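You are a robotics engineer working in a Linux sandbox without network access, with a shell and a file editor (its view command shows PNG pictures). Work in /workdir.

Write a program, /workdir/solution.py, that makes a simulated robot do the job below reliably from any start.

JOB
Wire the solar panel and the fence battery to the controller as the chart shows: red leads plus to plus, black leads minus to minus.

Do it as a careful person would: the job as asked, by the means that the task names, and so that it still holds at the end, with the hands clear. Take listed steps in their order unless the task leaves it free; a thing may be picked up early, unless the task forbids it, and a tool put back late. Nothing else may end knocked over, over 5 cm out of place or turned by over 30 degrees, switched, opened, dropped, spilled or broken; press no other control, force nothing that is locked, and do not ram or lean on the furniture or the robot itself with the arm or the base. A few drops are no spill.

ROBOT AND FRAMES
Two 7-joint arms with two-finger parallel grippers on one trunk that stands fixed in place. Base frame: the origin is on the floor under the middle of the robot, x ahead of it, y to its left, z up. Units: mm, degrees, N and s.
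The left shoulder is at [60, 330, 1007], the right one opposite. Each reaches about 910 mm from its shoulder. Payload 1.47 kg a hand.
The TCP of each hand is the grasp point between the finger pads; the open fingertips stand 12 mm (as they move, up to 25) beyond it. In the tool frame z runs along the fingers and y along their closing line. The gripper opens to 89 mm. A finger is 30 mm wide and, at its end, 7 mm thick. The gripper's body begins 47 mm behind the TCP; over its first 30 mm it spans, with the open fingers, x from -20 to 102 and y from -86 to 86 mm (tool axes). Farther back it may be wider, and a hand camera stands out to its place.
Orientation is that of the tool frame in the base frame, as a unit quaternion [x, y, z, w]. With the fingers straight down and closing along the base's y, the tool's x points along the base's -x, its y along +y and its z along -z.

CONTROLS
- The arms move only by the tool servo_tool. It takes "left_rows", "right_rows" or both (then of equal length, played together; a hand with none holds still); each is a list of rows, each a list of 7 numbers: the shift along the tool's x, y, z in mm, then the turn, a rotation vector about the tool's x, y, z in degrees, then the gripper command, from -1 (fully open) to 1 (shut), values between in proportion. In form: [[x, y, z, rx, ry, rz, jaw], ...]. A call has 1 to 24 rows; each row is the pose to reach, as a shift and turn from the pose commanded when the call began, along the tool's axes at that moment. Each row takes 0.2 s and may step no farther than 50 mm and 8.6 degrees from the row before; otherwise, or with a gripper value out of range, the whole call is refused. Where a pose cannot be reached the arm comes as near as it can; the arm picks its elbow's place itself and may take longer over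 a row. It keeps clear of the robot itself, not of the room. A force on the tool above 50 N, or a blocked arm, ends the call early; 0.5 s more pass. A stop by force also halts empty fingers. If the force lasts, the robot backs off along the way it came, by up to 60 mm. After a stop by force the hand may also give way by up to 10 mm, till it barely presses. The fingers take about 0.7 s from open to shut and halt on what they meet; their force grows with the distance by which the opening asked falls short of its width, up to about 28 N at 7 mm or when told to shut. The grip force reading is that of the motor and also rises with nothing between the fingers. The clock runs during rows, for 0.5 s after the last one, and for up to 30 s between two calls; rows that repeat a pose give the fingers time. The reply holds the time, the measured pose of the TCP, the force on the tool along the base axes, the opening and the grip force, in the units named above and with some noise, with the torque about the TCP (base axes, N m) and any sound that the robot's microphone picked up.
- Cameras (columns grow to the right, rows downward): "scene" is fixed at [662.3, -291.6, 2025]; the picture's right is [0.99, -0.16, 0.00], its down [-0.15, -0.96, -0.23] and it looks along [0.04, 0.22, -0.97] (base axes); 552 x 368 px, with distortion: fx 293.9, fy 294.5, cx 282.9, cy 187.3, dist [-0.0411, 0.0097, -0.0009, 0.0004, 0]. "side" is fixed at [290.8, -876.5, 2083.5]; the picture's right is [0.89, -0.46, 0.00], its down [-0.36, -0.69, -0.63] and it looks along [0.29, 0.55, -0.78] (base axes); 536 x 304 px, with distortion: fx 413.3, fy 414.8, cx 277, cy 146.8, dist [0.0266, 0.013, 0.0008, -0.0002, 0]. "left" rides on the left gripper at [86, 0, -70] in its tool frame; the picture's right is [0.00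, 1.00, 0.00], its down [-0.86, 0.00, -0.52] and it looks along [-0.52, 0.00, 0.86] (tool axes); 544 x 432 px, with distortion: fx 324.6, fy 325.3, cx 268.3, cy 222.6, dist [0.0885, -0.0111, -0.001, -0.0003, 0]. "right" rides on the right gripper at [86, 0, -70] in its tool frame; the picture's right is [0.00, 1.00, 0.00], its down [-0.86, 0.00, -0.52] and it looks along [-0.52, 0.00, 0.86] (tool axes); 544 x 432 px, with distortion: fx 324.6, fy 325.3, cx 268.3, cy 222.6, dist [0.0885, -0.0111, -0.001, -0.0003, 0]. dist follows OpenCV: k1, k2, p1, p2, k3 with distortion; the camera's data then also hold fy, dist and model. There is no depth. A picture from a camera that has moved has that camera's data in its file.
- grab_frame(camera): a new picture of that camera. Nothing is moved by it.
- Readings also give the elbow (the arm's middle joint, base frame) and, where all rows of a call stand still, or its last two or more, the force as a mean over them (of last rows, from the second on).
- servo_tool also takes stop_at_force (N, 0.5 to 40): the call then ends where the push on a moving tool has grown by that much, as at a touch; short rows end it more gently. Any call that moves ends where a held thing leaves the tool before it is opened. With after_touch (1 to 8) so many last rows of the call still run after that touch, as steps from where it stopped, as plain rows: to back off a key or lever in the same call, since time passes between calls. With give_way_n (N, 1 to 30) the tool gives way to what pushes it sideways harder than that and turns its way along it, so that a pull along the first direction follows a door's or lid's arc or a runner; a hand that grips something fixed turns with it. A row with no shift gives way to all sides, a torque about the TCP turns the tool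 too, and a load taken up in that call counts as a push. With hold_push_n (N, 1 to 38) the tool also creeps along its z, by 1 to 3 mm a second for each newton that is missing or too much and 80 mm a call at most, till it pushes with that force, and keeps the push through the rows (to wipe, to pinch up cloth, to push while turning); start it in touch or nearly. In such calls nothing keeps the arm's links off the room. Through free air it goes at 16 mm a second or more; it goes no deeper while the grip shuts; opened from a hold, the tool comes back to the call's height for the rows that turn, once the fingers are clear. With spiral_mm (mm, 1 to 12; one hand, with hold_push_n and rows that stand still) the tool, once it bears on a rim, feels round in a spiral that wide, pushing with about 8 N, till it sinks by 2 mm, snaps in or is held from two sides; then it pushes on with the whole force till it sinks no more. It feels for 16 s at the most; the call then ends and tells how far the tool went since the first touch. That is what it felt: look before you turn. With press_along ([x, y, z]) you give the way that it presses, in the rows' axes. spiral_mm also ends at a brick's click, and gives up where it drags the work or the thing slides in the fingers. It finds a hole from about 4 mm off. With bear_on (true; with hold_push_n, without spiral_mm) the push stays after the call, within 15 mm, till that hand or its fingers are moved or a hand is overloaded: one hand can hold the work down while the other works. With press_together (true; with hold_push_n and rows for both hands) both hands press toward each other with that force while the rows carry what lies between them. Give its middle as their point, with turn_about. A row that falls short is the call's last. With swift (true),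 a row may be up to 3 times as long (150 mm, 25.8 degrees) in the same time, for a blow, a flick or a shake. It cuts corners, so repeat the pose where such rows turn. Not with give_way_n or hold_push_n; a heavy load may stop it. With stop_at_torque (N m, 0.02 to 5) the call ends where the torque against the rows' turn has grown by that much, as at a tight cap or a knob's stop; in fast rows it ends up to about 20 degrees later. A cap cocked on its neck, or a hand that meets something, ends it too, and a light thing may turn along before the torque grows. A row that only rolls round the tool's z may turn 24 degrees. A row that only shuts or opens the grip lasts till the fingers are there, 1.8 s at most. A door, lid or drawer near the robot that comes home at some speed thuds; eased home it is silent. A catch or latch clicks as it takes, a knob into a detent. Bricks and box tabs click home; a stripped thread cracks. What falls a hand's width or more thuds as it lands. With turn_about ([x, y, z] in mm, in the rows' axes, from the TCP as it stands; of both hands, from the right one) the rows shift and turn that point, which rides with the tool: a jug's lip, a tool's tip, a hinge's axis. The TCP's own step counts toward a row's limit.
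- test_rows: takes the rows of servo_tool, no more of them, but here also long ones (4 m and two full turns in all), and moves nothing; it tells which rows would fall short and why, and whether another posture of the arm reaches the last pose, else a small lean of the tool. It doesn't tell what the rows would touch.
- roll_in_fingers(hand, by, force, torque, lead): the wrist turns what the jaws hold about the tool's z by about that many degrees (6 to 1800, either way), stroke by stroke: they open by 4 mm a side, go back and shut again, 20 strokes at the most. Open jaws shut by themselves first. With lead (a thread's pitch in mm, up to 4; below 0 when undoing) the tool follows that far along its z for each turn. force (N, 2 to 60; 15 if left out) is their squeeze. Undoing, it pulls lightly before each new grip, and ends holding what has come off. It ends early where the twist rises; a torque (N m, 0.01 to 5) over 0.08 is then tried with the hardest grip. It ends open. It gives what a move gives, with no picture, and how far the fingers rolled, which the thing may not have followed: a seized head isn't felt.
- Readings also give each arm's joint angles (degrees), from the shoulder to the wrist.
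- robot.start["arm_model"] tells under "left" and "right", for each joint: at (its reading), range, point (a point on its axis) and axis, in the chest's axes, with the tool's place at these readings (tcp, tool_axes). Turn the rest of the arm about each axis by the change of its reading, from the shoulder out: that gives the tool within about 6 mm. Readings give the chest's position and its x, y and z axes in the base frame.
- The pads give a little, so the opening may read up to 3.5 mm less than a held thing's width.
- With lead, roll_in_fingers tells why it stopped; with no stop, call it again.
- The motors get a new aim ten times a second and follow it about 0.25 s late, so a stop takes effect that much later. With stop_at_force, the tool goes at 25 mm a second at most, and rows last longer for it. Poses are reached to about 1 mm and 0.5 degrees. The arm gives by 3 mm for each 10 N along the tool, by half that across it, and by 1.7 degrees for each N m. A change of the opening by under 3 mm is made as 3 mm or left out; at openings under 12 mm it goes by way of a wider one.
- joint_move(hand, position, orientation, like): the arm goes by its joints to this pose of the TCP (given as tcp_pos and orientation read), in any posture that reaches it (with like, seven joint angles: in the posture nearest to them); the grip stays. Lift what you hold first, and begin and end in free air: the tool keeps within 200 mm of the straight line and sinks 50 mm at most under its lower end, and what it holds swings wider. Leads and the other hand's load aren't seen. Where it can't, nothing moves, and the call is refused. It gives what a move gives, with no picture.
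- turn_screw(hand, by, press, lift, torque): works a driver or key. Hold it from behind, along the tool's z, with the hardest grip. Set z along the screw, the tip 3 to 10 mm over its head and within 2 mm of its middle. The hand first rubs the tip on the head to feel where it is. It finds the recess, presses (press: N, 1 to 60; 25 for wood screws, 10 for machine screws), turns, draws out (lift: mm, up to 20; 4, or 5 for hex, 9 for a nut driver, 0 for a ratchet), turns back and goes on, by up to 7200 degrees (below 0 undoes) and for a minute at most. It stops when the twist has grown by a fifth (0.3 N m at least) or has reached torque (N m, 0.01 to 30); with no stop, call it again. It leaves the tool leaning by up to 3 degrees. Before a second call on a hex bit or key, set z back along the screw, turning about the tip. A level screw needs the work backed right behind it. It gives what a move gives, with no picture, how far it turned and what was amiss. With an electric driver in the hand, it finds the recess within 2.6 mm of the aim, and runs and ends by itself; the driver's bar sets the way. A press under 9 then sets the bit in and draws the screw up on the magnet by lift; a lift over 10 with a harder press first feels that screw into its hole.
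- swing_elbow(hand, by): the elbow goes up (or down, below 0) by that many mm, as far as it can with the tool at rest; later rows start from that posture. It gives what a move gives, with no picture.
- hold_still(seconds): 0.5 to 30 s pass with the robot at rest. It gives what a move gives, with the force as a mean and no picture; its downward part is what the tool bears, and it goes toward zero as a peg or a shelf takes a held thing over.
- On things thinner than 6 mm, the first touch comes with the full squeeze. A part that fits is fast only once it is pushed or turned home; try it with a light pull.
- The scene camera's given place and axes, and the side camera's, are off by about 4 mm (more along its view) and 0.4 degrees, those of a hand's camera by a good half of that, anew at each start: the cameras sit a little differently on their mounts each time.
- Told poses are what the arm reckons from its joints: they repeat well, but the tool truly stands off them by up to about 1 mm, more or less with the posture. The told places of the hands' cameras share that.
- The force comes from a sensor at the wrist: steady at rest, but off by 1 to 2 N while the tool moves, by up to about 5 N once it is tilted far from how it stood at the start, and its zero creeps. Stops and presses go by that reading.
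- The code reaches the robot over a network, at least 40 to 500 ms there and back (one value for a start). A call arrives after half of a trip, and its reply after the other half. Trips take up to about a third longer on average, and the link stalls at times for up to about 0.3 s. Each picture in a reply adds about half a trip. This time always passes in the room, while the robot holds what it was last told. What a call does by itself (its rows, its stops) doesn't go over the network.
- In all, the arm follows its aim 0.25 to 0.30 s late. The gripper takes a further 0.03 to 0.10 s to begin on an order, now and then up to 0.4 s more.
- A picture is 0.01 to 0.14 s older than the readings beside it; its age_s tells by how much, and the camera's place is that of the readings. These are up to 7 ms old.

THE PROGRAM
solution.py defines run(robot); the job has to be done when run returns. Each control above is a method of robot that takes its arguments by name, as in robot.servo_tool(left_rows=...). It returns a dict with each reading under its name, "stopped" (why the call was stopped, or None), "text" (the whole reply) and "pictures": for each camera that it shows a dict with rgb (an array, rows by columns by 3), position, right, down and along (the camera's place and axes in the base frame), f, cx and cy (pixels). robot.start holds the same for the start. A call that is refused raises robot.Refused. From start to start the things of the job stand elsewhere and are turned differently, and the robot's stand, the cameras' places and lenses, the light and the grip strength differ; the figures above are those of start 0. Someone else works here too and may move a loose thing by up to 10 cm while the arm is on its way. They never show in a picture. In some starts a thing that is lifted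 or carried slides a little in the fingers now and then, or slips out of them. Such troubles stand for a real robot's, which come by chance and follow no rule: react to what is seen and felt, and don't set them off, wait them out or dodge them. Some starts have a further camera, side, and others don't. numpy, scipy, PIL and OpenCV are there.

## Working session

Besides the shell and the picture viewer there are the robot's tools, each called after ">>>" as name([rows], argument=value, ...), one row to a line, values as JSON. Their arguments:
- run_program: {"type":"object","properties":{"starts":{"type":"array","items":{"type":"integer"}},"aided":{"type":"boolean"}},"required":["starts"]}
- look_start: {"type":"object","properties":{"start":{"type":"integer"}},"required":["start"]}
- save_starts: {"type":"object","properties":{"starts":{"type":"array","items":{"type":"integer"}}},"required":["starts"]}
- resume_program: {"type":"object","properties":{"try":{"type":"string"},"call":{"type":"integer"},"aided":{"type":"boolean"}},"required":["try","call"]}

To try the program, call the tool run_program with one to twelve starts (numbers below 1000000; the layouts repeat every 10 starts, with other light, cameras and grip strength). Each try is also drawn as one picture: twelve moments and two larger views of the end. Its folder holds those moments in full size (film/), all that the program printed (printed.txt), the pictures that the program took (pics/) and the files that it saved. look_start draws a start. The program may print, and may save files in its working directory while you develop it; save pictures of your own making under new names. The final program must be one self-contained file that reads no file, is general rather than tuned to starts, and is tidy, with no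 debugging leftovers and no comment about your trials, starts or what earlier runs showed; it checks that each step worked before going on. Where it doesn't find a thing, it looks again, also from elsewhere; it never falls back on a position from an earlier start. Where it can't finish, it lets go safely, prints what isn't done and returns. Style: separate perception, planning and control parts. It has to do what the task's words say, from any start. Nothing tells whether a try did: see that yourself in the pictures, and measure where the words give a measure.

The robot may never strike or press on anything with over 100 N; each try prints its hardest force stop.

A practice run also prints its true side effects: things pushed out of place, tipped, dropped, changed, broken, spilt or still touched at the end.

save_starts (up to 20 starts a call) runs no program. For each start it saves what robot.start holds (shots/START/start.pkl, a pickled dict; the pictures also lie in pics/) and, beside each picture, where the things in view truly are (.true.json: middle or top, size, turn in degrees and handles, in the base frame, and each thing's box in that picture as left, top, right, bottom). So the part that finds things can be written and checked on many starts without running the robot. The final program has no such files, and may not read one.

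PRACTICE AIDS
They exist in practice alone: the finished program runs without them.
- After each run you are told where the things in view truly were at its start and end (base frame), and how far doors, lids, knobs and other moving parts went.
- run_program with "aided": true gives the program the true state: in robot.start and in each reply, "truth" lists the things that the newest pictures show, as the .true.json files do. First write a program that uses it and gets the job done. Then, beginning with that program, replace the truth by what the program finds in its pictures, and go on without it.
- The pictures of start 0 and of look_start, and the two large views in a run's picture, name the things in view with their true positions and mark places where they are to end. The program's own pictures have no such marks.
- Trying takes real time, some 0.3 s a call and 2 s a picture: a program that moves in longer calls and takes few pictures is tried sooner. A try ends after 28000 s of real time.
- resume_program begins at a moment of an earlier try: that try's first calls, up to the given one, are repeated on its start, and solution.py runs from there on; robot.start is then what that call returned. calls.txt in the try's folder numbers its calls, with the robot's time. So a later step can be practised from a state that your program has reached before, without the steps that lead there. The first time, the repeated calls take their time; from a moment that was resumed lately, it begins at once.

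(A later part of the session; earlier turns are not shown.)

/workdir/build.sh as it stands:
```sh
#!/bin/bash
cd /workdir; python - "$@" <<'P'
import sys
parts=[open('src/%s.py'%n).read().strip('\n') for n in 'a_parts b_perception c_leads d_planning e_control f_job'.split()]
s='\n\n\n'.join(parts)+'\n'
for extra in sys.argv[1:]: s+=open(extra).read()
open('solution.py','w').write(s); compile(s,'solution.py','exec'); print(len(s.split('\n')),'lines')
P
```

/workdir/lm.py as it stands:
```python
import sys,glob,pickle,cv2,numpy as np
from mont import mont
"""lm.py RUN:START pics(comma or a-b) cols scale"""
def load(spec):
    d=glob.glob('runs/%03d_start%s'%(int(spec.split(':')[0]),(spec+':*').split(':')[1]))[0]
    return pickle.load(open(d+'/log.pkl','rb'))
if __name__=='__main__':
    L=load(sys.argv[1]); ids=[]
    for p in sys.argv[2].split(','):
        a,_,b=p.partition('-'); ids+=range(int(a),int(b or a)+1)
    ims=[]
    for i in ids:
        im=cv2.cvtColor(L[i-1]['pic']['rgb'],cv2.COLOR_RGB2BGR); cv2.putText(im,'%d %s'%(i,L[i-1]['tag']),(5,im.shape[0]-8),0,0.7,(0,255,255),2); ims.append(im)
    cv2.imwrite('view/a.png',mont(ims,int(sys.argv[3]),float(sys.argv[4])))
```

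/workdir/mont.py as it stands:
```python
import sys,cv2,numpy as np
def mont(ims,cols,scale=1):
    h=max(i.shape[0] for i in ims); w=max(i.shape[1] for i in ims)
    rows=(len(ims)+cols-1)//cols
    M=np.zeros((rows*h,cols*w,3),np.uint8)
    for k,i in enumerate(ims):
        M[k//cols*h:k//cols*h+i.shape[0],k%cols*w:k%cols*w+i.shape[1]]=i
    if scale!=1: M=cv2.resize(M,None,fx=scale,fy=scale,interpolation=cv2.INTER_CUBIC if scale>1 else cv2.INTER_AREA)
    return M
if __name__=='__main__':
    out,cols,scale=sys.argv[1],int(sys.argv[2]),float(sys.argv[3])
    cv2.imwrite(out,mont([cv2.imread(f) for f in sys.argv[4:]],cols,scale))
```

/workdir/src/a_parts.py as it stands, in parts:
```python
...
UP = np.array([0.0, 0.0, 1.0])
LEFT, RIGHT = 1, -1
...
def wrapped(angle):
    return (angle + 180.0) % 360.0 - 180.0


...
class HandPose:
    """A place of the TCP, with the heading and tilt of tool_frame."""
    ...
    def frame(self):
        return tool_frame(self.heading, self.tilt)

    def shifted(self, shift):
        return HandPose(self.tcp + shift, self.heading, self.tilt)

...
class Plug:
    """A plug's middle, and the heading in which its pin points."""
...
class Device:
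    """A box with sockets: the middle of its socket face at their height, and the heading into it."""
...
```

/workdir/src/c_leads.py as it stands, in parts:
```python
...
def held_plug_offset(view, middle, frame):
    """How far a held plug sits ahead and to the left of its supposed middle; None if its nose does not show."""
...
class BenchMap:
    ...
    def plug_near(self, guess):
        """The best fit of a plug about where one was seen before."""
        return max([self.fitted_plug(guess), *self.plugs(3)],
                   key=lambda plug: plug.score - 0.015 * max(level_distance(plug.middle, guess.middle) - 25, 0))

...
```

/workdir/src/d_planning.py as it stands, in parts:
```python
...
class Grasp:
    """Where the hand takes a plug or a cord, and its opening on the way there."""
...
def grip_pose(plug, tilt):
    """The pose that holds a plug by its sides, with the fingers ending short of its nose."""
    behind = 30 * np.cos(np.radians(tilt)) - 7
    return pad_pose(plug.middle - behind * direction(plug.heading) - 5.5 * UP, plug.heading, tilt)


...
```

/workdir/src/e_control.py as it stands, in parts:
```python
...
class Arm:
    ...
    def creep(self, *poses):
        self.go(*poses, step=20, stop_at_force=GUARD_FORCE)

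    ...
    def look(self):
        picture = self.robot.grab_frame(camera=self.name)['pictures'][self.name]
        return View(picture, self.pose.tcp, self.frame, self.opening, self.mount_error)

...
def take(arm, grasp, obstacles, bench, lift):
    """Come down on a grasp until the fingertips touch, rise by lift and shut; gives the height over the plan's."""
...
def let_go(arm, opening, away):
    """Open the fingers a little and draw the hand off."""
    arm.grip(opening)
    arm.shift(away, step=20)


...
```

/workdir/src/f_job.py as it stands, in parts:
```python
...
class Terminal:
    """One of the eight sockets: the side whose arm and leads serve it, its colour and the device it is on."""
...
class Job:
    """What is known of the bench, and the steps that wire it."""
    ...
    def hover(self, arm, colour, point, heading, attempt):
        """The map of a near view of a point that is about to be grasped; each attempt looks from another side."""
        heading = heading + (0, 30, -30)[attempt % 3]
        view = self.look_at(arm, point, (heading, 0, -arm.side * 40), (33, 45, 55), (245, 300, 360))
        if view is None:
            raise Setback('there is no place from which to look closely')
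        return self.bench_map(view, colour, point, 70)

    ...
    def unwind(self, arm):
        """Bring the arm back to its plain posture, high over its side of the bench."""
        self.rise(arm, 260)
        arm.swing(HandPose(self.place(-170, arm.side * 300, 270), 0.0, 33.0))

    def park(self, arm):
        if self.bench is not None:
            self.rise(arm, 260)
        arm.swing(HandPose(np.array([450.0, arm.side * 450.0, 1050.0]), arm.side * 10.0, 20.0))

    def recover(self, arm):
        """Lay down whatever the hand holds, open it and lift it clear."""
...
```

```bash
cd /workdir && cat tr.py | head -60; ls runs | tail -30; python tr.py 031:112 60 260 200
```

```text
import sys,glob,re
"""tr.py RUN[:START] [from to]: without a range, a short digest"""
d=sorted(glob.glob('runs/%03d_start%s'%(int(sys.argv[1].split(':')[0]),(sys.argv[1]+':*').split(':')[1])))
for r in d:
    L=open(r+'/trace.txt').read().split('\n')[:-1]
    if len(sys.argv)>2:
        for l in L:
            if int(sys.argv[2])<=int(l.split()[0])<=int(sys.argv[3]): print(re.sub(r' +',' ',l)[:int(sys.argv[4]) if len(sys.argv)>4 else 170])
        continue
    print('==',r[5:],L[-1].split()[1],'spirals',[l.split()[0] for l in L if 'spiral_mm' in l],'pics',sum(' pic ' in l for l in L))
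    for l in L:
        if re.search(r'!!|> relay|Push\(|= False|= None|thud|left the tool|passed its',l) and 'Done: all' not in l and 'caught_at' not in l: print('  ',re.sub(r' +',' ',l.split('|')[0])[:150])
027_start0
027_start2
027_start4
027_start5
028_start2
029_start0
029_start1
029_start2
029_start5
029_start6
029_start7
029_start9
030_start100
030_start101
030_start102
030_start103
030_start104
030_start105
030_start106
030_start107
030_start108
030_start109
031_start103
031_start110
031_start112
031_start113
031_start114
031_start122
031_start123
031_start124
 60 136s elbow by -47 left -5 q [-100 59 115 133 -74 60 46] [ 553.1 -349.5 1016.8]
 61 136s pic 13 find_leads H([ 553. -350. 1017.] 0 33) q [-100 59 115 133 -74 60 46]
 61 136s find_leads = {red:L(P([ 672.1 -360.1 750. ] -19 s1.14) P([ 619.7 -416.9 750. ] -26 s1.10) s2.02), black:L(P([ 797.3 -467.1 750. ] 36 s0.91) P([ 765.5 -423.7 750. ] 38 s0.79) s1.53)} | r[708, 
 61 136s caught_at = None 
 63 140s elbow by -32 left -7 q [-74 57 88 123 -96 60 77] [ 632.3 -346.8 893.1]
 64 141s . [ 631.1 -346.4 889.7] f [ 0.4 -0.2 0.2] w 88.8 
 65 141s pic 14 hover H([ 631. -346. 890.] -19 33) q [-74 57 88 124 -97 60 78]
 65 141s plug_near = P([ 671.9 -360.5 750. ] -19 s1.25) | r[708, 582, 747]/-23 r[687, 532, 747]/-23 b[648, 369, 747]/36 b[679, 325, 747]/36 r[671, -361, 747]/-19 r[618, -418, 747]/-25 b[764, -425, 747
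 65 141s > take G(H([ 665. -358. 769.] -19 -2) 36) 743.0
 66 142s . [ 631.4 -346.5 893.3] f [ 0.3 -0.4 0.1] w 35.9 
 69 152s . [ 665.5 -358.3 765.5] f [ 0. -0.8 1.2] w 35.9 stopped in row 13 (right hand): the force on the tool change
 70 153s . [ 665.6 -357.9 766.4] f [ 0.2 -0.1 0.1] w 35.9 
 71 154s . [ 665.2 -358.3 766.2] f [ 0.5 -0.1 0.1] w 14.0 
 71 154s take = -2.8 
 74 185s > insert S([701.2 9.7 781. ] 0.2) -2 -2.8
 75 185s pic 15 insert H([626. 10. 817.] 0 42) q [ -16 58 65 105 -110 59 100]
 75 185s held_plug_offset = [1. 0. 0.] 
 75 185s find_socket = S([699.9 10.7 781. ] 0.2) 
 77 190s find_hole = True 
 78 192s . [674.3 11. 798.4] f [-2.9 -0.6 0.8] w 14.0 
 79 194s . [675.3 10.6 798.5] f [-4.3 -0.2 1.4] w 14.0 
 80 195s . [676.1 10.9 798.4] f [-7.8 -2.1 2. ] w 14.0 
 81 196s . [676.6 10.3 798.5] f [-10.2 -1.1 1.4] w 14.0 
 82 198s . [677.6 10.8 798.7] f [-13.6 -3.6 2.6] w 14.0 
 83 200s . [678. 10.7 798.8] f [-15.2 -2.7 2.8] w 14.0 
 84 201s . [681.4 10.9 798.1] f [-8.6 1.2 -0.4] w 14.0 heard: snap
 84 201s push_home = True 
 85 203s . [681.3 10.8 798. ] f [ 3.2 5.1 -3.7] w 14.0 
 85 203s holds_against_pull = True 
 86 205s . [681.6 11. 798.4] f [-2.1 2.5 -1.4] w 14.0 
 86 205s plug_in = True 
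 87 206s . [683.5 9.7 800.3] f [0.2 0.4 0.3] w 24.0 
 92 214s elbow by 52 left 7 q [-102 64 95 152 -132 27 71] [ 512.8 -257.2 929.5]
 93 214s pic 16 find_battery H([ 513. -257. 930.] 21 58) q [-102 64 95 152 -132 27 71]
 93 214s tracked_battery = battery([ 622.4 -214.7 781. ] 20.9) | r[708, 582, 747]/-23 r[687, 532, 747]/-23 b[648, 369, 747]/36 b[679, 325, 747]/36 r[687, 10, 778]/0 r[542, -206, 747]/-72 b[764, -425, 
 93 214s pushes_aside = [] 
 93 214s > connect the battery's plus socket 1
 95 217s elbow by -64 left -3 q [-74 59 115 130 -81 72 68] [ 544. -200.5 1017.7]
 96 217s pic 17 find_leads H([ 544. -200. 1018.] 0 33) q [-74 59 115 130 -81 72 68]
 96 217s find_leads = {red:L(P([ 544.9 -205.1 750. ] -74 s1.10) s1.93), black:L(P([ 797.7 -466.3 750. ] 36 s0.85) P([ 765.5 -423.1 750. ] 37 s0.83) s1.20)} | r[708, 582, 747]/-23 r[687, 532, 747]/-23 
 96 217s > relay red L(P([ 544.9 -205.1 750. ] -74 s1.10) s1.93)
 96 217s caught_at = None 
 96 217s takeable_handle = [Handle([ 545. -205. 750.] hang 20 plug), G(H([ 548. -217. 772.] 106 48) 26)] 
 96 217s > take G(H([ 548. -217. 772.] 106 48) 26) 743.0
 98 222s elbow by 83 left 13 q [-86 62 104 137 -75 43 24] [ 545.6 -206.1 975.8]
 100 225s elbow by 112 left 2 q [-84 59 92 132 -33 36 -47] [ 546.9 -211.5 934.4]
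 102 228s elbow by 53 left 4 q [-67 64 80 108 -16 65 -90] [ 548.1 -217.4 893.1]
 104 236s . [ 548.5 -217.6 768.3] f [-0.4 0.7 1.2] w 25.7 stopped in row 13 (right hand): the force on the tool change
 105 237s . [ 548.6 -217.6 769.2] f [-0.1 0.6 0.4] w 25.7 
 106 238s . [ 548.6 -217.5 769.4] f [-0.3 0.8 0.7] w 14.0 
 106 238s take = -3.0 
 106 238s laying_poses = [H([ 555. -245. 799.] -95 48), H([ 552. -245. 796.] -95 48), H([ 544. -245. 790.] -95 48), H([ 538. -245. 779.] -95 48)] 
 108 255s . [ 555. -245.9 808.2] f [0.4 1.1 0.1] w 14.0 stopped in row 16 (right hand): the force on the tool change
 108 255s !! Setback at the battery's plus socket: the hand met something
 108 255s > recover
 108 255s release_pose = H([ 555. -246. 773.] -95 48) 
 109 256s . [ 555.3 -245.1 807.2] f [-6.1 1.7 1.4] w 14.0 stopped in row 2 (right hand): the force on the tool changed
 110 257s . [ 553.4 -246. 807.6] f [-6.6 0.2 3. ] w 25.1 
 111 259s > check_sockets -1
 112 260s . [ 556.1 -246.1 893.8] f [-0.3 0.2 0.4] w 88.8 
 113 261s elbow by 79 left 9 q [ 82 66 -79 98 18 77 96] [ 556. -245.8 893.5]
 116 265s elbow by -31 left 0 q [103 62 -78 116 27 30 56] [594.4 -74.9 898.8]
 118 268s elbow by -64 left 1 q [101 61 -71 112 70 16 -3] [612. 9.2 899.9]
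 119 268s pic 18 check_sockets H([612. 9. 900.] 1 48) q [101 61 -71 112 70 16 -3]
 119 268s plug_is_seated = True 
 123 278s elbow by 52 left 11 q [-102 64 95 152 -131 27 70] [ 512.5 -256.6 930.2]
 124 278s pic 19 find_battery H([ 512. -257. 930.] 21 58) q [-102 64 95 152 -131 27 70]
 124 278s tracked_battery = battery([ 622.7 -215. 781. ] 20.9) | r[708, 582, 747]/-23 r[687, 532, 747]/-23 b[648, 369, 747]/36 b[679, 325, 747]/36 r[687, 10, 778]/1 r[562, -198, 749]/-169 b[764, -425,
 124 278s pushes_aside = [] 
 124 278s > connect the battery's plus socket 2
 126 281s elbow by -65 left -2 q [-74 59 116 130 -81 73 68] [ 543.7 -200.6 1017.2]
 127 281s pic 20 find_leads H([ 544. -201. 1017.] 0 33) q [-74 59 116 130 -81 73 68]
 129 286s elbow by 47 left 10 q [-98 62 115 133 -77 63 47] [ 553.8 -350.5 1017.2]
 130 286s pic 21 find_leads H([ 554. -350. 1017.] 0 33) q [-98 62 115 133 -77 63 47]
 130 286s find_leads = {red:L(P([ 592.1 -163.3 750. ] -27 s0.52) s1.26), black:L(P([ 797.9 -466.9 750. ] 37 s0.88) P([ 765.3 -423.9 750. ] 37 s0.77) s1.49)} | r[708, 582, 747]/-23 r[687, 532, 747]/-23
 130 286s > relay red L(P([ 592.1 -163.3 750. ] -27 s0.52) s1.26)
 130 286s caught_at = None 
 130 286s takeable_handle = [Handle([ 541. -126. 745.] hang 91 cord), G(H([ 542. -127. 773.] -55 20) 26)] 
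 130 286s > take G(H([ 542. -127. 773.] -55 20) 26) 743.0
 132 291s elbow by -68 left 5 q [-66 60 107 126 -83 86 93] [ 547.3 -239. 954.2]
 135 301s . [ 542.5 -127. 769.2] f [-0.3 0.4 0.8] w 25.7 stopped in row 13 (right hand): the force on the tool change
 136 302s . [ 542.5 -127. 770.1] f [0.2 0. 0.4] w 25.7 
 137 303s . [ 542.6 -127.1 770.2] f [0.4 0.1 0.1] w 3.5 
 137 303s take = -3.0 
 137 303s laying_poses = [H([620. -45. 871.] -13 20), H([606. -45. 857.] -13 20), H([570. -45. 830.] -13 20), H([542. -45. 780.] -13 20)] 
 139 318s . [541.9 -45.5 779.8] f [0.4 0.5 0.3] w 23.5 
 144 327s elbow by 60 left 2 q [-102 62 95 152 -133 26 73] [ 513. -257.1 929.4]
 145 327s pic 22 find_battery H([ 513. -257. 929.] 21 58) q [-102 62 95 152 -133 26 73]
 145 327s tracked_battery = battery([ 622.5 -214.7 781. ] 20.9) | r[708, 582, 747]/-23 r[687, 532, 747]/-23 b[648, 369, 747]/36 b[679, 325, 747]/36 r[687, 10, 778]/0 r[618, -89, 750]/-118 b[764, -425,
 145 327s pushes_aside = [] 
 145 327s > connect the battery's plus socket 3
 147 330s elbow by -71 left 1 q [-74 60 115 130 -81 73 67] [ 544.4 -200.8 1017.5]
 148 330s pic 23 find_leads H([ 544. -201. 1018.] 0 33) q [-74 60 115 130 -81 73 67]
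 150 335s elbow by 52 left -1 q [-99 60 115 133 -75 61 46] [ 552.5 -350.7 1017.8]
 151 335s pic 24 find_leads H([ 552. -351. 1018.] -0 33) q [-99 60 115 133 -75 61 46]
 151 335s find_leads = {red:L(P([621.1 -86.3 750. ] -118 s0.86) s1.28), black:L(P([ 797.3 -466.7 750. ] 36 s0.84) P([ 765.3 -423.7 750. ] 36 s0.82) s1.51)} | r[708, 582, 747]/-23 r[687, 532, 747]/-23 
 151 335s > relay red L(P([621.1 -86.3 750. ] -118 s0.86) s1.28)
 151 335s caught_at = None 
 151 335s takeable_handle = [Handle([625. -27. 745.] hang 91 cord), G(H([622. -19. 771.] 109 5) 26)] 
 151 335s > take G(H([622. -19. 771.] 109 5) 26) 743.0
 153 339s elbow by 27 left 6 q [-77 58 102 122 -61 59 11] [ 576. -239.9 976.4]
 157 352s . [622.7 -18.4 766.5] f [-0.7 0.5 0.6] w 25.7 stopped in row 13 (right hand): the force on the tool change
 158 352s . [622.5 -18.6 767.5] f [-0.1 0.3 0.2] w 25.7 
 159 353s . [622.3 -18.6 767.5] f [0.1 0.3 0.4] w 0.0 
 159 353s take = -3.3 
 159 353s !! Setback at the battery's plus socket: the fingers missed the red lead
 159 353s > recover
 160 354s . [622.4 -18.5 767.3] f [-0.2 0.5 0. ] w 25.9 
 161 357s > check_sockets -1
 162 359s . [617.8 -8.6 895.7] f [ 0. 0.3 -0.1] w 88.8 
 163 361s . [ 6.160e+02 -4.000e-01 8.969e+02] f [-0.4 -0.4 0.2] w 88.8 
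 164 363s . [613.2 9.2 899.9] f [ 0.1 0.4 -0.2] w 88.8 
 165 364s elbow by -70 left 4 q [ -24 62 83 112 -116 73 97] [612.9 9.7 900.1]
 166 364s pic 25 check_sockets H([613. 10. 900.] 0 48) q [ -24 62 83 112 -116 73 97]
 166 364s plug_is_seated = True 
 170 370s elbow by 53 left 10 q [-102 64 95 152 -132 27 71] [ 512.5 -256.4 929.3]
 171 370s pic 26 find_battery H([ 512. -256. 929.] 21 58) q [-102 64 95 152 -132 27 71]
 171 370s tracked_battery = battery([ 622.7 -214.7 781. ] 20.8) | r[708, 582, 747]/-23 r[687, 532, 747]/-23 b[648, 369, 747]/36 b[679, 325, 747]/36 r[687, 10, 778]/0 r[618, -89, 750]/-118 b[764, -425,
 171 370s pushes_aside = [] 
 171 370s > connect the battery's plus socket 4
 173 374s elbow by -64 left -3 q [-74 59 115 130 -81 73 68] [ 544.3 -200.2 1017.1]
 174 374s pic 27 find_leads H([ 544. -200. 1017.] -0 33) q [-74 59 115 130 -81 73 68]
 174 374s find_leads = {red:L(P([620.7 -87.9 750. ] -118 s0.87) s1.54), black:L(P([ 798.1 -466.3 750. ] 36 s0.90) P([ 766.1 -422.9 750. ] 36 s0.78) s1.19)} | r[708, 582, 747]/-23 r[687, 532, 747]/-23 
 174 374s > relay red L(P([620.7 -87.9 750. ] -118 s0.87) s1.54)
 174 374s caught_at = None 
 174 374s takeable_handle = [Handle([612. -42. 745.] hang 91 cord), G(H([614. -41. 773.] 13 20) 26)] 
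 174 374s > take G(H([614. -41. 773.] 13 20) 26) 743.0
 179 387s . [613.7 -41.2 768.9] f [1.2 0.8 2.5] w 25.7 
 180 389s . [613.6 -41. 768.8] f [-0.1 0.1 2.2] w 3.5 
 180 389s take = -4.4 
 180 389s laying_poses = [H([618. -39. 871.] 60 20), H([604. -39. 857.] 60 20), H([567. -39. 830.] 60 20), H([540. -39. 780.] 60 20)] 
 182 401s . [540.4 -39.4 778.4] f [0.3 0.3 0.2] w 23.5 
 187 409s elbow by 53 left 8 q [-102 64 95 152 -133 27 72] [ 512.2 -255.8 929.3]
 188 409s pic 28 find_battery H([ 512. -256. 929.] 21 58) q [-102 64 95 152 -133 27 72]
 188 409s tracked_battery = battery([ 622.7 -214.7 781. ] 20.8) | r[708, 582, 747]/-23 r[687, 532, 747]/-23 b[648, 369, 747]/36 b[679, 325, 747]/36 r[687, 11, 778]/0 r[617, -121, 750]/-125 b[764, -425
 188 409s pushes_aside = [] 
 188 409s > connect the battery's plus socket 5
 190 412s elbow by -65 left -2 q [-74 59 115 130 -81 73 68] [ 544.9 -200.3 1017. ]
 191 412s pic 29 find_leads H([ 545. -200. 1017.] 0 33) q [-74 59 115 130 -81 73 68]
 193 417s elbow by 49 left -2 q [-99 59 115 133 -74 61 46] [ 553.6 -350.2 1017.7]
 194 417s pic 30 find_leads H([ 554. -350. 1018.] 0 33) q [-99 59 115 133 -74 61 46]
 194 417s find_leads = {red:L(P([617.9 -78.9 750. ] 12 s0.55) s1.21), black:L(P([ 797.7 -466.9 750. ] 37 s0.84) P([ 765.3 -423.7 750. ] 38 s0.81) s1.49)} | r[708, 582, 747]/-23 r[687, 532, 747]/-23 b[
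 194 417s > relay red L(P([617.9 -78.9 750. ] 12 s0.55) s1.21)
 194 417s caught_at = None 
 194 417s takeable_handle = [Handle([618. -79. 750.] hang 20 plug), G(H([605. -77. 772.] -8 48) 40)] 
 194 417s > take G(H([605. -77. 772.] -8 48) 40) 743.0
 196 421s elbow by -61 left 4 q [ -72 61 104 134 -100 66 79] [ 579.3 -213.2 955.5]
 199 430s . [605.5 -77.5 768. ] f [-0.1 -0.3 -0.3] w 40.8 stopped in row 13 (right hand): the force on the tool change
 200 431s . [605.3 -77.4 769.4] f [ 0.1 -0.2 -0.2] w 40.8 
 201 433s . [605.4 -77.5 769.4] f [ 0. -0.3 0.2] w 3.2 
 201 433s take = -3.0 
 201 433s laying_poses = [H([ 547. -251. 799.] -20 48), H([ 544. -251. 796.] -20 48), H([ 536. -251. 790.] -20 48), H([ 530. -251. 779.] -20 48)] 
 202 446s . [ 548.4 -236.3 897.8] f [ 3.3 5.9 -2.6] w 3.5 stopped in row 18 (right hand): the force on the tool change
 202 446s !! Setback at the battery's plus socket: the hand met something
 202 446s > recover
 202 446s release_pose = H([ 578. -311. 773.] -20 5) 
 203 449s . [ 557.8 -255.3 856.4] f [ 3.5 6.8 -2. ] w 3.5 stopped in row 4 (right hand): the force on the tool changed
 204 451s . [ 557.8 -258.4 855.6] f [ 0.5 0.7 -0.4] w 25.7 
 205 452s > check_sockets -1
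 208 456s pic 31 check_sockets H([612. 9. 899.] 0 48) q [ -24 59 81 112 -115 71 98]
 208 456s plug_is_seated = True 
 212 463s elbow by 52 left 10 q [-102 64 95 152 -132 27 71] [ 513.1 -256.1 929.9]
 213 463s pic 32 find_battery H([ 513. -256. 930.] 21 58) q [-102 64 95 152 -132 27 71]
 213 463s tracked_battery = battery([ 622.7 -214.7 781. ] 20.8) | r[708, 582, 747]/-23 r[687, 532, 747]/-23 b[648, 369, 747]/36 b[679, 325, 747]/36 r[686, 10, 778]/1 r[587, -205, 747]/-120 b[764, -425
 213 463s pushes_aside = [] 
 213 463s > connect the battery's plus socket 6
 215 466s elbow by -64 left -2 q [-74 59 116 130 -81 73 68] [ 543.8 -200.4 1017.7]
 216 466s pic 33 find_leads H([ 544. -200. 1018.] 0 33) q [-74 59 116 130 -81 73 68]
 218 470s elbow by 45 left 9 q [-98 62 115 133 -76 63 47] [ 553.7 -350.8 1016.2]
 219 470s pic 34 find_leads H([ 554. -351. 1016.] -0 33) q [-98 62 115 133 -76 63 47]
 219 470s find_leads = {black:L(P([ 797.9 -466.9 750. ] 37 s0.87) P([ 765.5 -423.7 750. ] 37 s0.80) s1.51), red:L(P([ 589.9 -205.5 750. ] -114 s1.10) s1.52)} | r[708, 582, 747]/-23 r[687, 532, 747]/-2
 219 470s > relay red L(P([ 589.9 -205.5 750. ] -114 s1.10) s1.52)
 219 470s caught_at = None 
 219 470s takeable_handle = [Handle([ 570. -161. 745.] hang 99 cord), G(H([ 557. -160. 772.] -6 48) 26)] 
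 219 470s > take G(H([ 557. -160. 772.] -6 48) 26) 743.0
 221 475s elbow by -33 left -5 q [-84 61 107 140 -99 61 75] [ 555.5 -255. 955.5]
 223 477s elbow by -30 left -1 q [ -61 61 94 140 -118 72 99] [ 557.1 -159.7 893.3]
 225 485s . [ 557.6 -158.9 768.3] f [0.3 0.1 0.7] w 25.7 stopped in row 13 (right hand): the force on the tool change
 226 486s . [ 558.2 -160.2 769.2] f [-0.1 0.4 0.1] w 25.7 
 227 487s . [ 558.2 -159.5 768.8] f [-0.1 0. -0.1] w 0.0 
 227 487s take = -3.6 
 227 487s !! Setback at the battery's plus socket: the fingers missed the red lead
 227 487s > recover
 228 488s . [ 558.1 -159.5 768.8] f [0.1 0.1 0.3] w 25.9 
 229 490s > check_sockets -1
 230 491s . [ 558. -158.5 892.9] f [ 0.1 -0.1 -0.1] w 88.8 
 232 493s pic 35 check_sockets H([613. 8. 902.] 0 48) q [ -25 64 84 112 -117 75 96]
 232 493s plug_is_seated = True 
 236 502s elbow by 52 left 9 q [-103 64 95 152 -132 27 71] [ 512.2 -257.3 929.9]
 237 502s pic 36 find_battery H([ 512. -257. 930.] 21 58) q [-103 64 95 152 -132 27 71]
 237 502s tracked_battery = battery([ 622.5 -215. 781. ] 21.1) | r[708, 582, 747]/-23 r[687, 532, 747]/-23 b[648, 369, 747]/36 b[679, 325, 747]/36 r[686, 10, 778]/1 r[585, -214, 747]/-129 b[764, -425,
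 237 502s pushes_aside = [] 
 237 502s > connect the battery's plus socket 7
 239 506s elbow by -66 left -1 q [-74 59 115 130 -81 73 68] [ 543.1 -200.2 1016.5]
 240 506s pic 37 find_leads H([ 543. -200. 1016.] 0 33) q [-74 59 115 130 -81 73 68]
 242 511s elbow by 47 left 11 q [-97 62 115 133 -77 64 47] [ 554.1 -349. 1017.2]
 243 511s pic 38 find_leads H([ 554. -349. 1017.] 0 33) q [-97 62 115 133 -77 64 47]
 243 511s find_leads = {black:L(P([ 797.1 -467.5 750. ] 38 s0.84) P([ 765.1 -424.5 750. ] 38 s0.77) s1.49), red:L(P([ 588.3 -213.3 750. ] -115 s1.06) s1.46)} | r[708, 582, 747]/-23 r[687, 532, 747]/-2
 243 511s > relay red L(P([ 588.3 -213.3 750. ] -115 s1.06) s1.46)
 243 511s caught_at = None 
 243 511s takeable_handle = [Handle([ 570. -169. 745.] hang 99 cord), G(H([ 557. -170. 772.] 5 48) 26)] 
 243 511s > take G(H([ 557. -170. 772.] 5 48) 26) 743.0
 246 518s elbow by -31 left 2 q [ -69 62 94 142 -121 59 89] [ 556.8 -170.2 893.6]
 248 526s . [ 557.3 -170. 772.3] f [-0.2 -0.2 2.3] w 25.7 stopped in row 12 (right hand): the force on the tool change
 249 526s . [ 557.2 -170.2 772.5] f [ 0. -0.1 1.4] w 25.7 
 250 527s . [ 556.5 -169.8 772.4] f [-0.1 0.1 0.2] w 0.0 
 250 527s take = -0.0 
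 250 527s !! Setback at the battery's plus socket: the fingers missed the red lead
 250 527s > recover
 251 528s . [ 556.7 -169.7 772.7] f [-0.1 0.3 0. ] w 25.9 
 252 530s > check_sockets -1
 254 532s pic 39 check_sockets H([613. 10. 900.] 1 48) q [ -25 63 83 112 -116 73 97]
 254 532s plug_is_seated = True 
 258 538s elbow by 56 left 12 q [-103 65 95 152 -131 27 69] [ 512. -257.5 929.6]
 259 538s pic 40 find_battery H([ 512. -258. 930.] 21 58) q [-103 65 95 152 -131 27 69]
 259 538s tracked_battery = battery([ 622.8 -215. 781. ] 20.9) | r[708, 582, 747]/-23 r[687, 532, 747]/-23 b[648, 369, 747]/36 b[679, 325, 747]/36 r[686, 10, 778]/1 r[588, -213, 747]/-130 b[764, -425,
 259 538s pushes_aside = [] 
 259 538s > connect the battery's plus socket 8
```

```bash
cd /workdir && python lm.py 031:112 17,21,24,30,34,47 3 1.0
```

```text
(no output)
```

View /workdir/view/a.png

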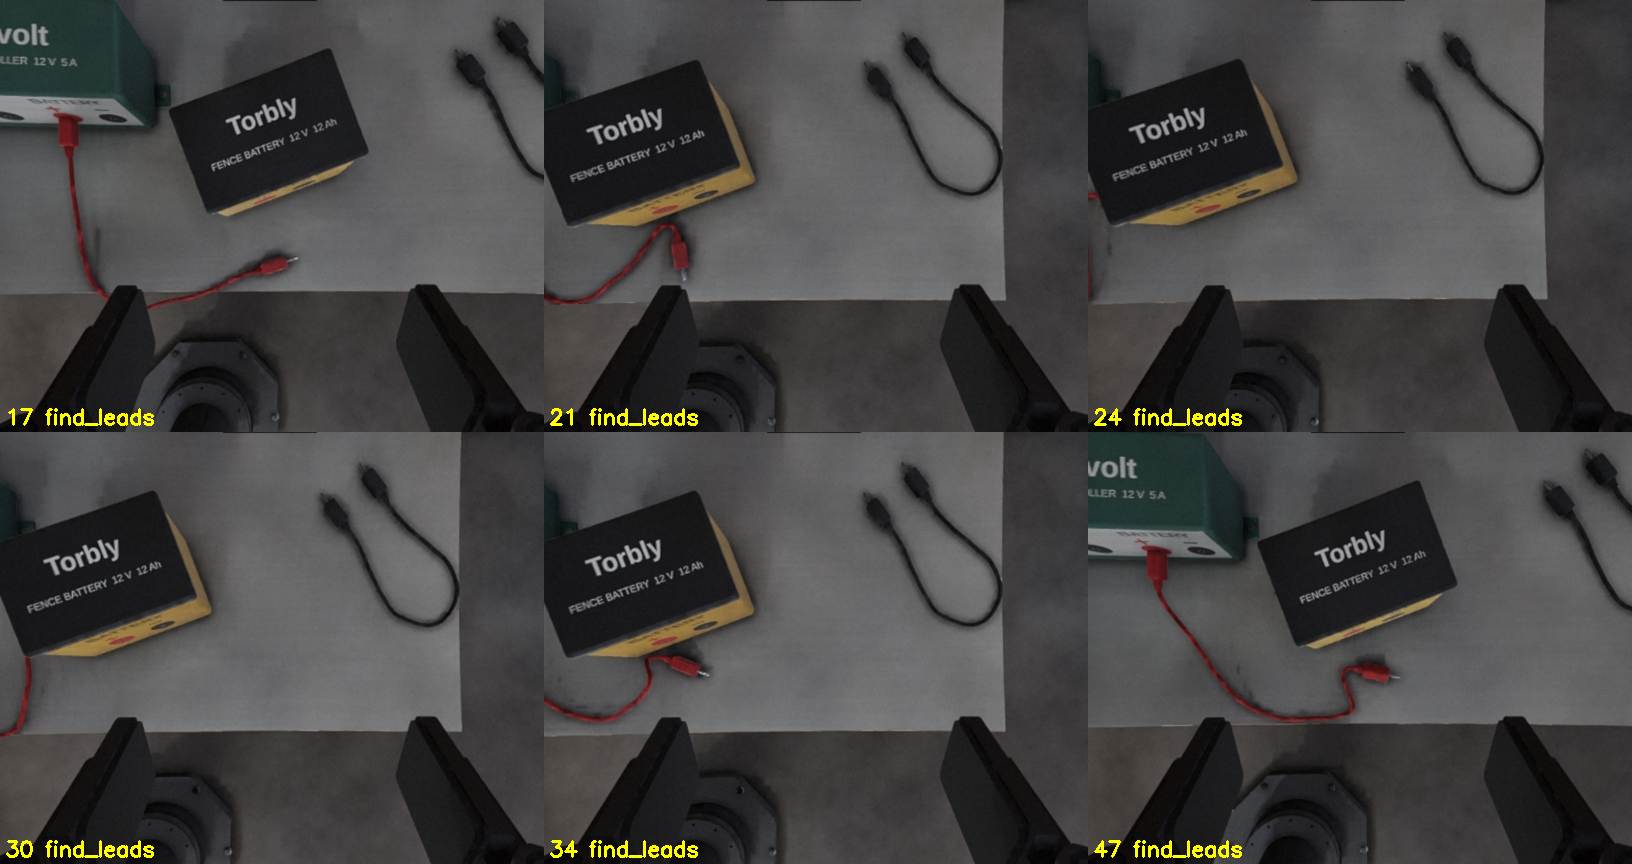

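```bash
cd /workdir && cat x4.py; cat ed.py; sed -n 90,100p runs/031_start112/calls.txt | cut -c1-150; python tr.py 031:112 0 60 230 | grep -E "find_devices|mount_error|Push|tracked" | cut -c1-230
```

```text
def run(robot):
    for side,spots in ((RIGHT,((576,-85),(600,-350),(700,-420),(600,20))),(LEFT,((600,200),(600,420)))):
        arm=Arm(robot,side)
        for x,y in spots:
            arm.swing(HandPose(np.array([530.,side*300,1010.]),0.,33.))
            for sg in (1,-1):
              arm.swing(HandPose(np.array([530.,side*300,1010.]),0.,33.))
              for roll in ((100,120,135,150,165,180) if sg>0 else (-100,-130,-150,-170,-190,-210)):
                p=np.array([x,y,900.]); h=azimuth(p,side)+side*roll
                start=HandPose(arm.pose.tcp,arm.pose.heading,arm.pose.tilt)
                arm.pose.heading=h-wrapped(h-arm.pose.heading)
                ok=arm.move(HandPose(p,h,20.))
                r=arm.reply
                c=elbow_correction(arm.elbow,arm.pose,side)
                print(side,(x,y),'roll',roll,'h %.0f'%h,ok,np.round(arm.pose.tcp),'%.0f'%arm.pose.heading,np.round(r[arm.name+'_joint angles']).astype(int),'corr %.0f'%c,(r['stopped'] or '')[:50])
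                if not ok: break
                if abs(c)>25 and abs(roll)==100: arm.call(robot.swing_elbow,hand=arm.name,by=c)
        arm.swing(HandPose(np.array([450.0, arm.side * 450.0, 1050.0]), arm.side * 10.0, 20.0))
def sub(p,*pairs):
    s=open(p).read()
    for a,b in pairs:
        assert s.count(a)==1,(p,s.count(a),a)
        s=s.replace(a,b)
    open(p,'w').write(s)
def between(p,a,b,new):
    s=open(p).read(); i=s.index(a); j=s.index(b,i+1) if b else len(s)
    open(p,'w').write(s[:i]+new+s[j:])
A,B,C,D,E,F=['src/%s.py'%n for n in 'a_parts b_perception c_leads d_planning e_control f_job'.split()]
90 211.5 s joint_move
91 213.2 s servo_tool
92 214.2 s swing_elbow
93 214.3 s grab_frame
94 216.0 s servo_tool
95 217.1 s swing_elbow
96 217.2 s grab_frame
97 221.2 s servo_tool
98 222.3 s swing_elbow
99 224.1 s servo_tool
100 225.4 s swing_elbow
 8 17s mount_error = [[ 0.6 -2. -2.4], .] 
 14 24s mount_error = [[ 3.5 -3.5 -0.9], .] 
 14 24s find_devices = {panel:panel([706.3 243.5 773.3] 0.2), controller:controller([702.8 39.1 778. ] 0.2)} 
 14 24s find_devices = {panel:panel([700.7 242.3 781. ] -0.2), controller:controller([701.1 39.7 781. ] 0.2)} 
 14 24s find_devices = {battery:battery([ 581. -105.2 781. ] 19.9), controller:controller([699.6 40.2 781. ] -0.2)} 
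 17 28s tracked_battery = battery([ 580.1 -104.9 781. ] 20.5) | r[708, 582, 747]/-23 r[687, 532, 747]/-23 b[648, 369, 747]/36 b[679, 325, 747]/36 r[890, -188, 747]/-38 r[855, -229, 747]/-38 b[764, -425, 747]/37 b[797, -468, 747]/3
 17 28s pushes_aside = [Push(270 0.00 120)] 
 38 95s tracked_battery = battery([ 580.3 -104.6 781. ] 20.5) | r[708, 582, 747]/-23 r[687, 532, 747]/-23 b[648, 369, 747]/36 b[679, 325, 747]/36 r[671, -361, 747]/-19 r[618, -418, 747]/-25 b[764, -425, 747]/37 b[797, -468, 747]/3
 38 95s pushes_aside = [Push(270 0.00 120)] 
 58 133s tracked_battery = battery([ 622.6 -215. 781. ] 20.9) | r[708, 582, 747]/-23 r[687, 532, 747]/-23 b[648, 369, 747]/36 b[679, 325, 747]/36 r[671, -361, 747]/-19 r[618, -418, 747]/-25 b[764, -425, 747]/37 b[797, -468, 747]/3
```

```bash
cd /workdir && cat > x5.py <<'E'


def run(robot):
    job=Job(robot); job.bench=741.
    job.devices={'controller':Device('controller',np.array([700.,40,779]),0.),'panel':Device('panel',np.array([700.,243,779]),0.),'battery':Device('battery',np.array([622.6,-215,779]),20.9)}
    job.arms[LEFT].mount_error=np.array([.6,-2,-2.4]); job.arms[RIGHT].mount_error=np.array([3.5,-3.5,-.9])
    job.seated.add(Terminal(RIGHT,'red','controller'))
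    def test(arm,colour,plug,skew,tilt):
        near=job.hover(arm,colour,plug.middle,plug.heading,0).plug_near(plug)
        g=Grasp(grip_pose(Plug(near.middle,near.heading+skew),tilt),36+0.2*abs(skew))
        rise=take(arm,g,job.obstacles,job.bench,1.5)
        w=arm.opening; f=arm.force
        arm.creep(arm.pose.shifted(10*UP)); arm.hold=arm.opening
        level=grip_pose(Plug(np.zeros(3),0.),tilt).shifted(rise*UP)
        v=arm.look(); frame=arm.frame@level.frame.T; mid=arm.pose.tcp-frame@level.tcp
        off=held_plug_offset(v,mid,frame)
        t=min([t for t in _T['truth'] if 'plug' in t['name']],key=lambda t:np.linalg.norm(np.array(t['centre'])-mid))
        print('skew',skew,'tilt',tilt,'w',w,arm.opening,'off',off,'true off',np.round((np.array(t['centre'])-mid)@frame,1),'yaw err %.0f'%wrapped(t['yaw']+90-arm.pose.heading),'tilt',t['tilt'])
        arm.creep(HandPose(arm.pose.tcp-9*UP,near.heading,tilt)); let_go(arm,34,40*UP)
        return near
    arm=job.arms[RIGHT]; p=Plug(np.array([545.,-205,748]),-74.)
    for skew,tilt in ((30,42),(20,42),(40,42)):
        p=test(arm,'red',p,skew,tilt)
    job.park(arm)
    arm=job.arms[LEFT]; job.unwind(arm); p=Plug(np.array([648.,369,748]),36.)
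    for skew,tilt in ((-15,20),(-25,20),(-35,20),(-45,20),(25,30),(-25,42),(-35,42),(-25,10)):
        try: p=test(arm,'black',p,skew,tilt)
        except Setback as e: print(skew,e); job.recover(arm)
    _pk.dump(_LOG,open('log.pkl','wb'))
E
./build.sh dev.py x5.py
```

```text
1795 lines
```

>>> resume_program(try="runs/031_start112", call=96, aided=true)

```text
start 112: the program ran to its end; ended at 475 s after 182 calls; force stops 0; side effects: none; picture: runs/032_start112/film.png
truly, at the start (base frame, mm): red lead middle [598.0, 600.0, 743.0]; red plug middle [708.0, 582.0, 747.0], turned -113.0 degrees; red plug middle [687.0, 532.0, 747.0], turned -113.0 degrees; black lead middle [576.0, 284.0, 743.0]; black plug middle [648.0, 369.0, 747.0], turned -54.0 degrees; black plug middle [679.0, 325.0, 747.0], turned -54.0 degrees; red lead middle [788.0, -142.0, 743.0]; red plug middle [890.0, -188.0, 747.0], turned -128.0 degrees; red plug middle [855.0, -229.0, 747.0], turned -128.0 degrees; black lead middle [694.0, -511.0, 743.0]; black plug middle [764.0, -425.0, 747.0], turned -53.0 degrees; black plug middle [797.0, -468.0, 747.0], turned -53.0 degrees; fence battery middle [624.0, -88.0, 793.0], turned -70.0 degrees
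truly, at the end (base frame, mm): red lead middle [598.0, 600.0, 743.0]; red plug middle [708.0, 582.0, 747.0], turned -113.0 degrees; red plug middle [687.0, 532.0, 747.0], turned -113.0 degrees; black lead middle [577.0, 378.0, 743.0]; black plug middle [687.0, 411.0, 747.0], turned -86.0 degrees; black plug middle [681.0, 325.0, 747.0], turned -103.0 degrees; red lead middle [542.0, -47.0, 750.0]; red plug middle [687.0, 10.0, 778.0], turned -90.0 degrees; red plug middle [528.0, -207.0, 747.0], turned -170.0 degrees; black lead middle [694.0, -511.0, 743.0]; black plug middle [764.0, -425.0, 747.0], turned -53.0 degrees; black plug middle [797.0, -468.0, 747.0], turned -53.0 degrees; fence battery middle [667.0, -198.0, 793.0], turned -69.0 degrees
skew 30 tilt 42 w 14.0 14.0 off [ 2.5 -0.5  0. ] true off [ 2.  -0.5 -1.4] yaw err -0 tilt 90
skew 20 tilt 42 w 14.0 14.0 off [-0.5  0.   0. ] true off [-2.3 -0.3 -1. ] yaw err 0 tilt 90
skew 40 tilt 42 w 14.3 14.3 off [ 7. -1.  0.] true off [ 6.1 -1.1 -1.1] yaw err -2 tilt 90
skew -15 tilt 20 w 14.0 14.0 off [ 1.  -0.5  0. ] true off [ 2.2 -0.6 -0.6] yaw err 0 tilt 90
skew -25 tilt 20 w 14.0 14.0 off [ 2.5 -0.5  0. ] true off [ 2.4 -0.6 -1.3] yaw err -0 tilt 91
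skew -35 tilt 20 w 14.0 14.0 off [ 2.5 -0.5  0. ] true off [ 3.7 -0.6 -0.4] yaw err -0 tilt 90
skew -45 tilt 20 w 0.0 0.0 off [-4.  0.  0.] true off [ 9.1  3.9 -6.5] yaw err 34 tilt 90
skew 25 tilt 30 w 14.0 14.0 off [0.5 0.5 0. ] true off [ 1.4  0.3 -0.7] yaw err -1 tilt 90
skew -25 tilt 42 w 14.0 14.0 off [4.5 0.5 0. ] true off [ 4.   0.4 -1.2] yaw err 0 tilt 90
skew -35 tilt 42 w 14.3 14.3 off [8. 2. 0.] true off [ 6.9 -0.1 -0.7] yaw err 4 tilt 90
skew -25 tilt 10 w 14.0 14.0 off [2.  0.5 0. ] true off [ 1.  -0.2 -0.5] yaw err 1 tilt 90
```

```bash
cd /workdir && cat lm.py; cat > t12.py <<'E'
import pickle,glob,sys,numpy as np,cv2
import solution as S
out=[]
for r in sys.argv[1:]:
    L=pickle.load(open(r+'/log.pkl','rb'))
    idx=[i for i,e in enumerate(L) if e['tag']=='check_sockets']
    for i in (idx if len(idx)<8 else idx[:1]+idx[-7:]):
        e=L[i]; im=np.array(e['pic']['rgb'])[150:290,170:380]
        im=cv2.resize(im,None,fx=1.9,fy=1.9,interpolation=cv2.INTER_CUBIC)
        cv2.putText(im,'%s %d'%(r[-3:],i+1),(5,20),0,.6,(255,255,0),2); out.append(im)
while len(out)%4: out.append(out[0]*0)
cv2.imwrite('view/a.png',np.vstack([np.hstack(out[i:i+4]) for i in range(0,len(out),4)])[...,::-1])
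E
./build.sh && python t12.py runs/031_start112 runs/031_start124
```

```text
import sys,glob,pickle,cv2,numpy as np
from mont import mont
"""lm.py RUN:START pics(comma or a-b) cols scale"""
def load(spec):
    d=glob.glob('runs/%03d_start%s'%(int(spec.split(':')[0]),(spec+':*').split(':')[1]))[0]
    return pickle.load(open(d+'/log.pkl','rb'))
if __name__=='__main__':
    L=load(sys.argv[1]); ids=[]
    for p in sys.argv[2].split(','):
        a,_,b=p.partition('-'); ids+=range(int(a),int(b or a)+1)
    ims=[]
    for i in ids:
        im=cv2.cvtColor(L[i-1]['pic']['rgb'],cv2.COLOR_RGB2BGR); cv2.putText(im,'%d %s'%(i,L[i-1]['tag']),(5,im.shape[0]-8),0,0.7,(0,255,255),2); ims.append(im)
    cv2.imwrite('view/a.png',mont(ims,int(sys.argv[3]),float(sys.argv[4])))
1693 lines
```

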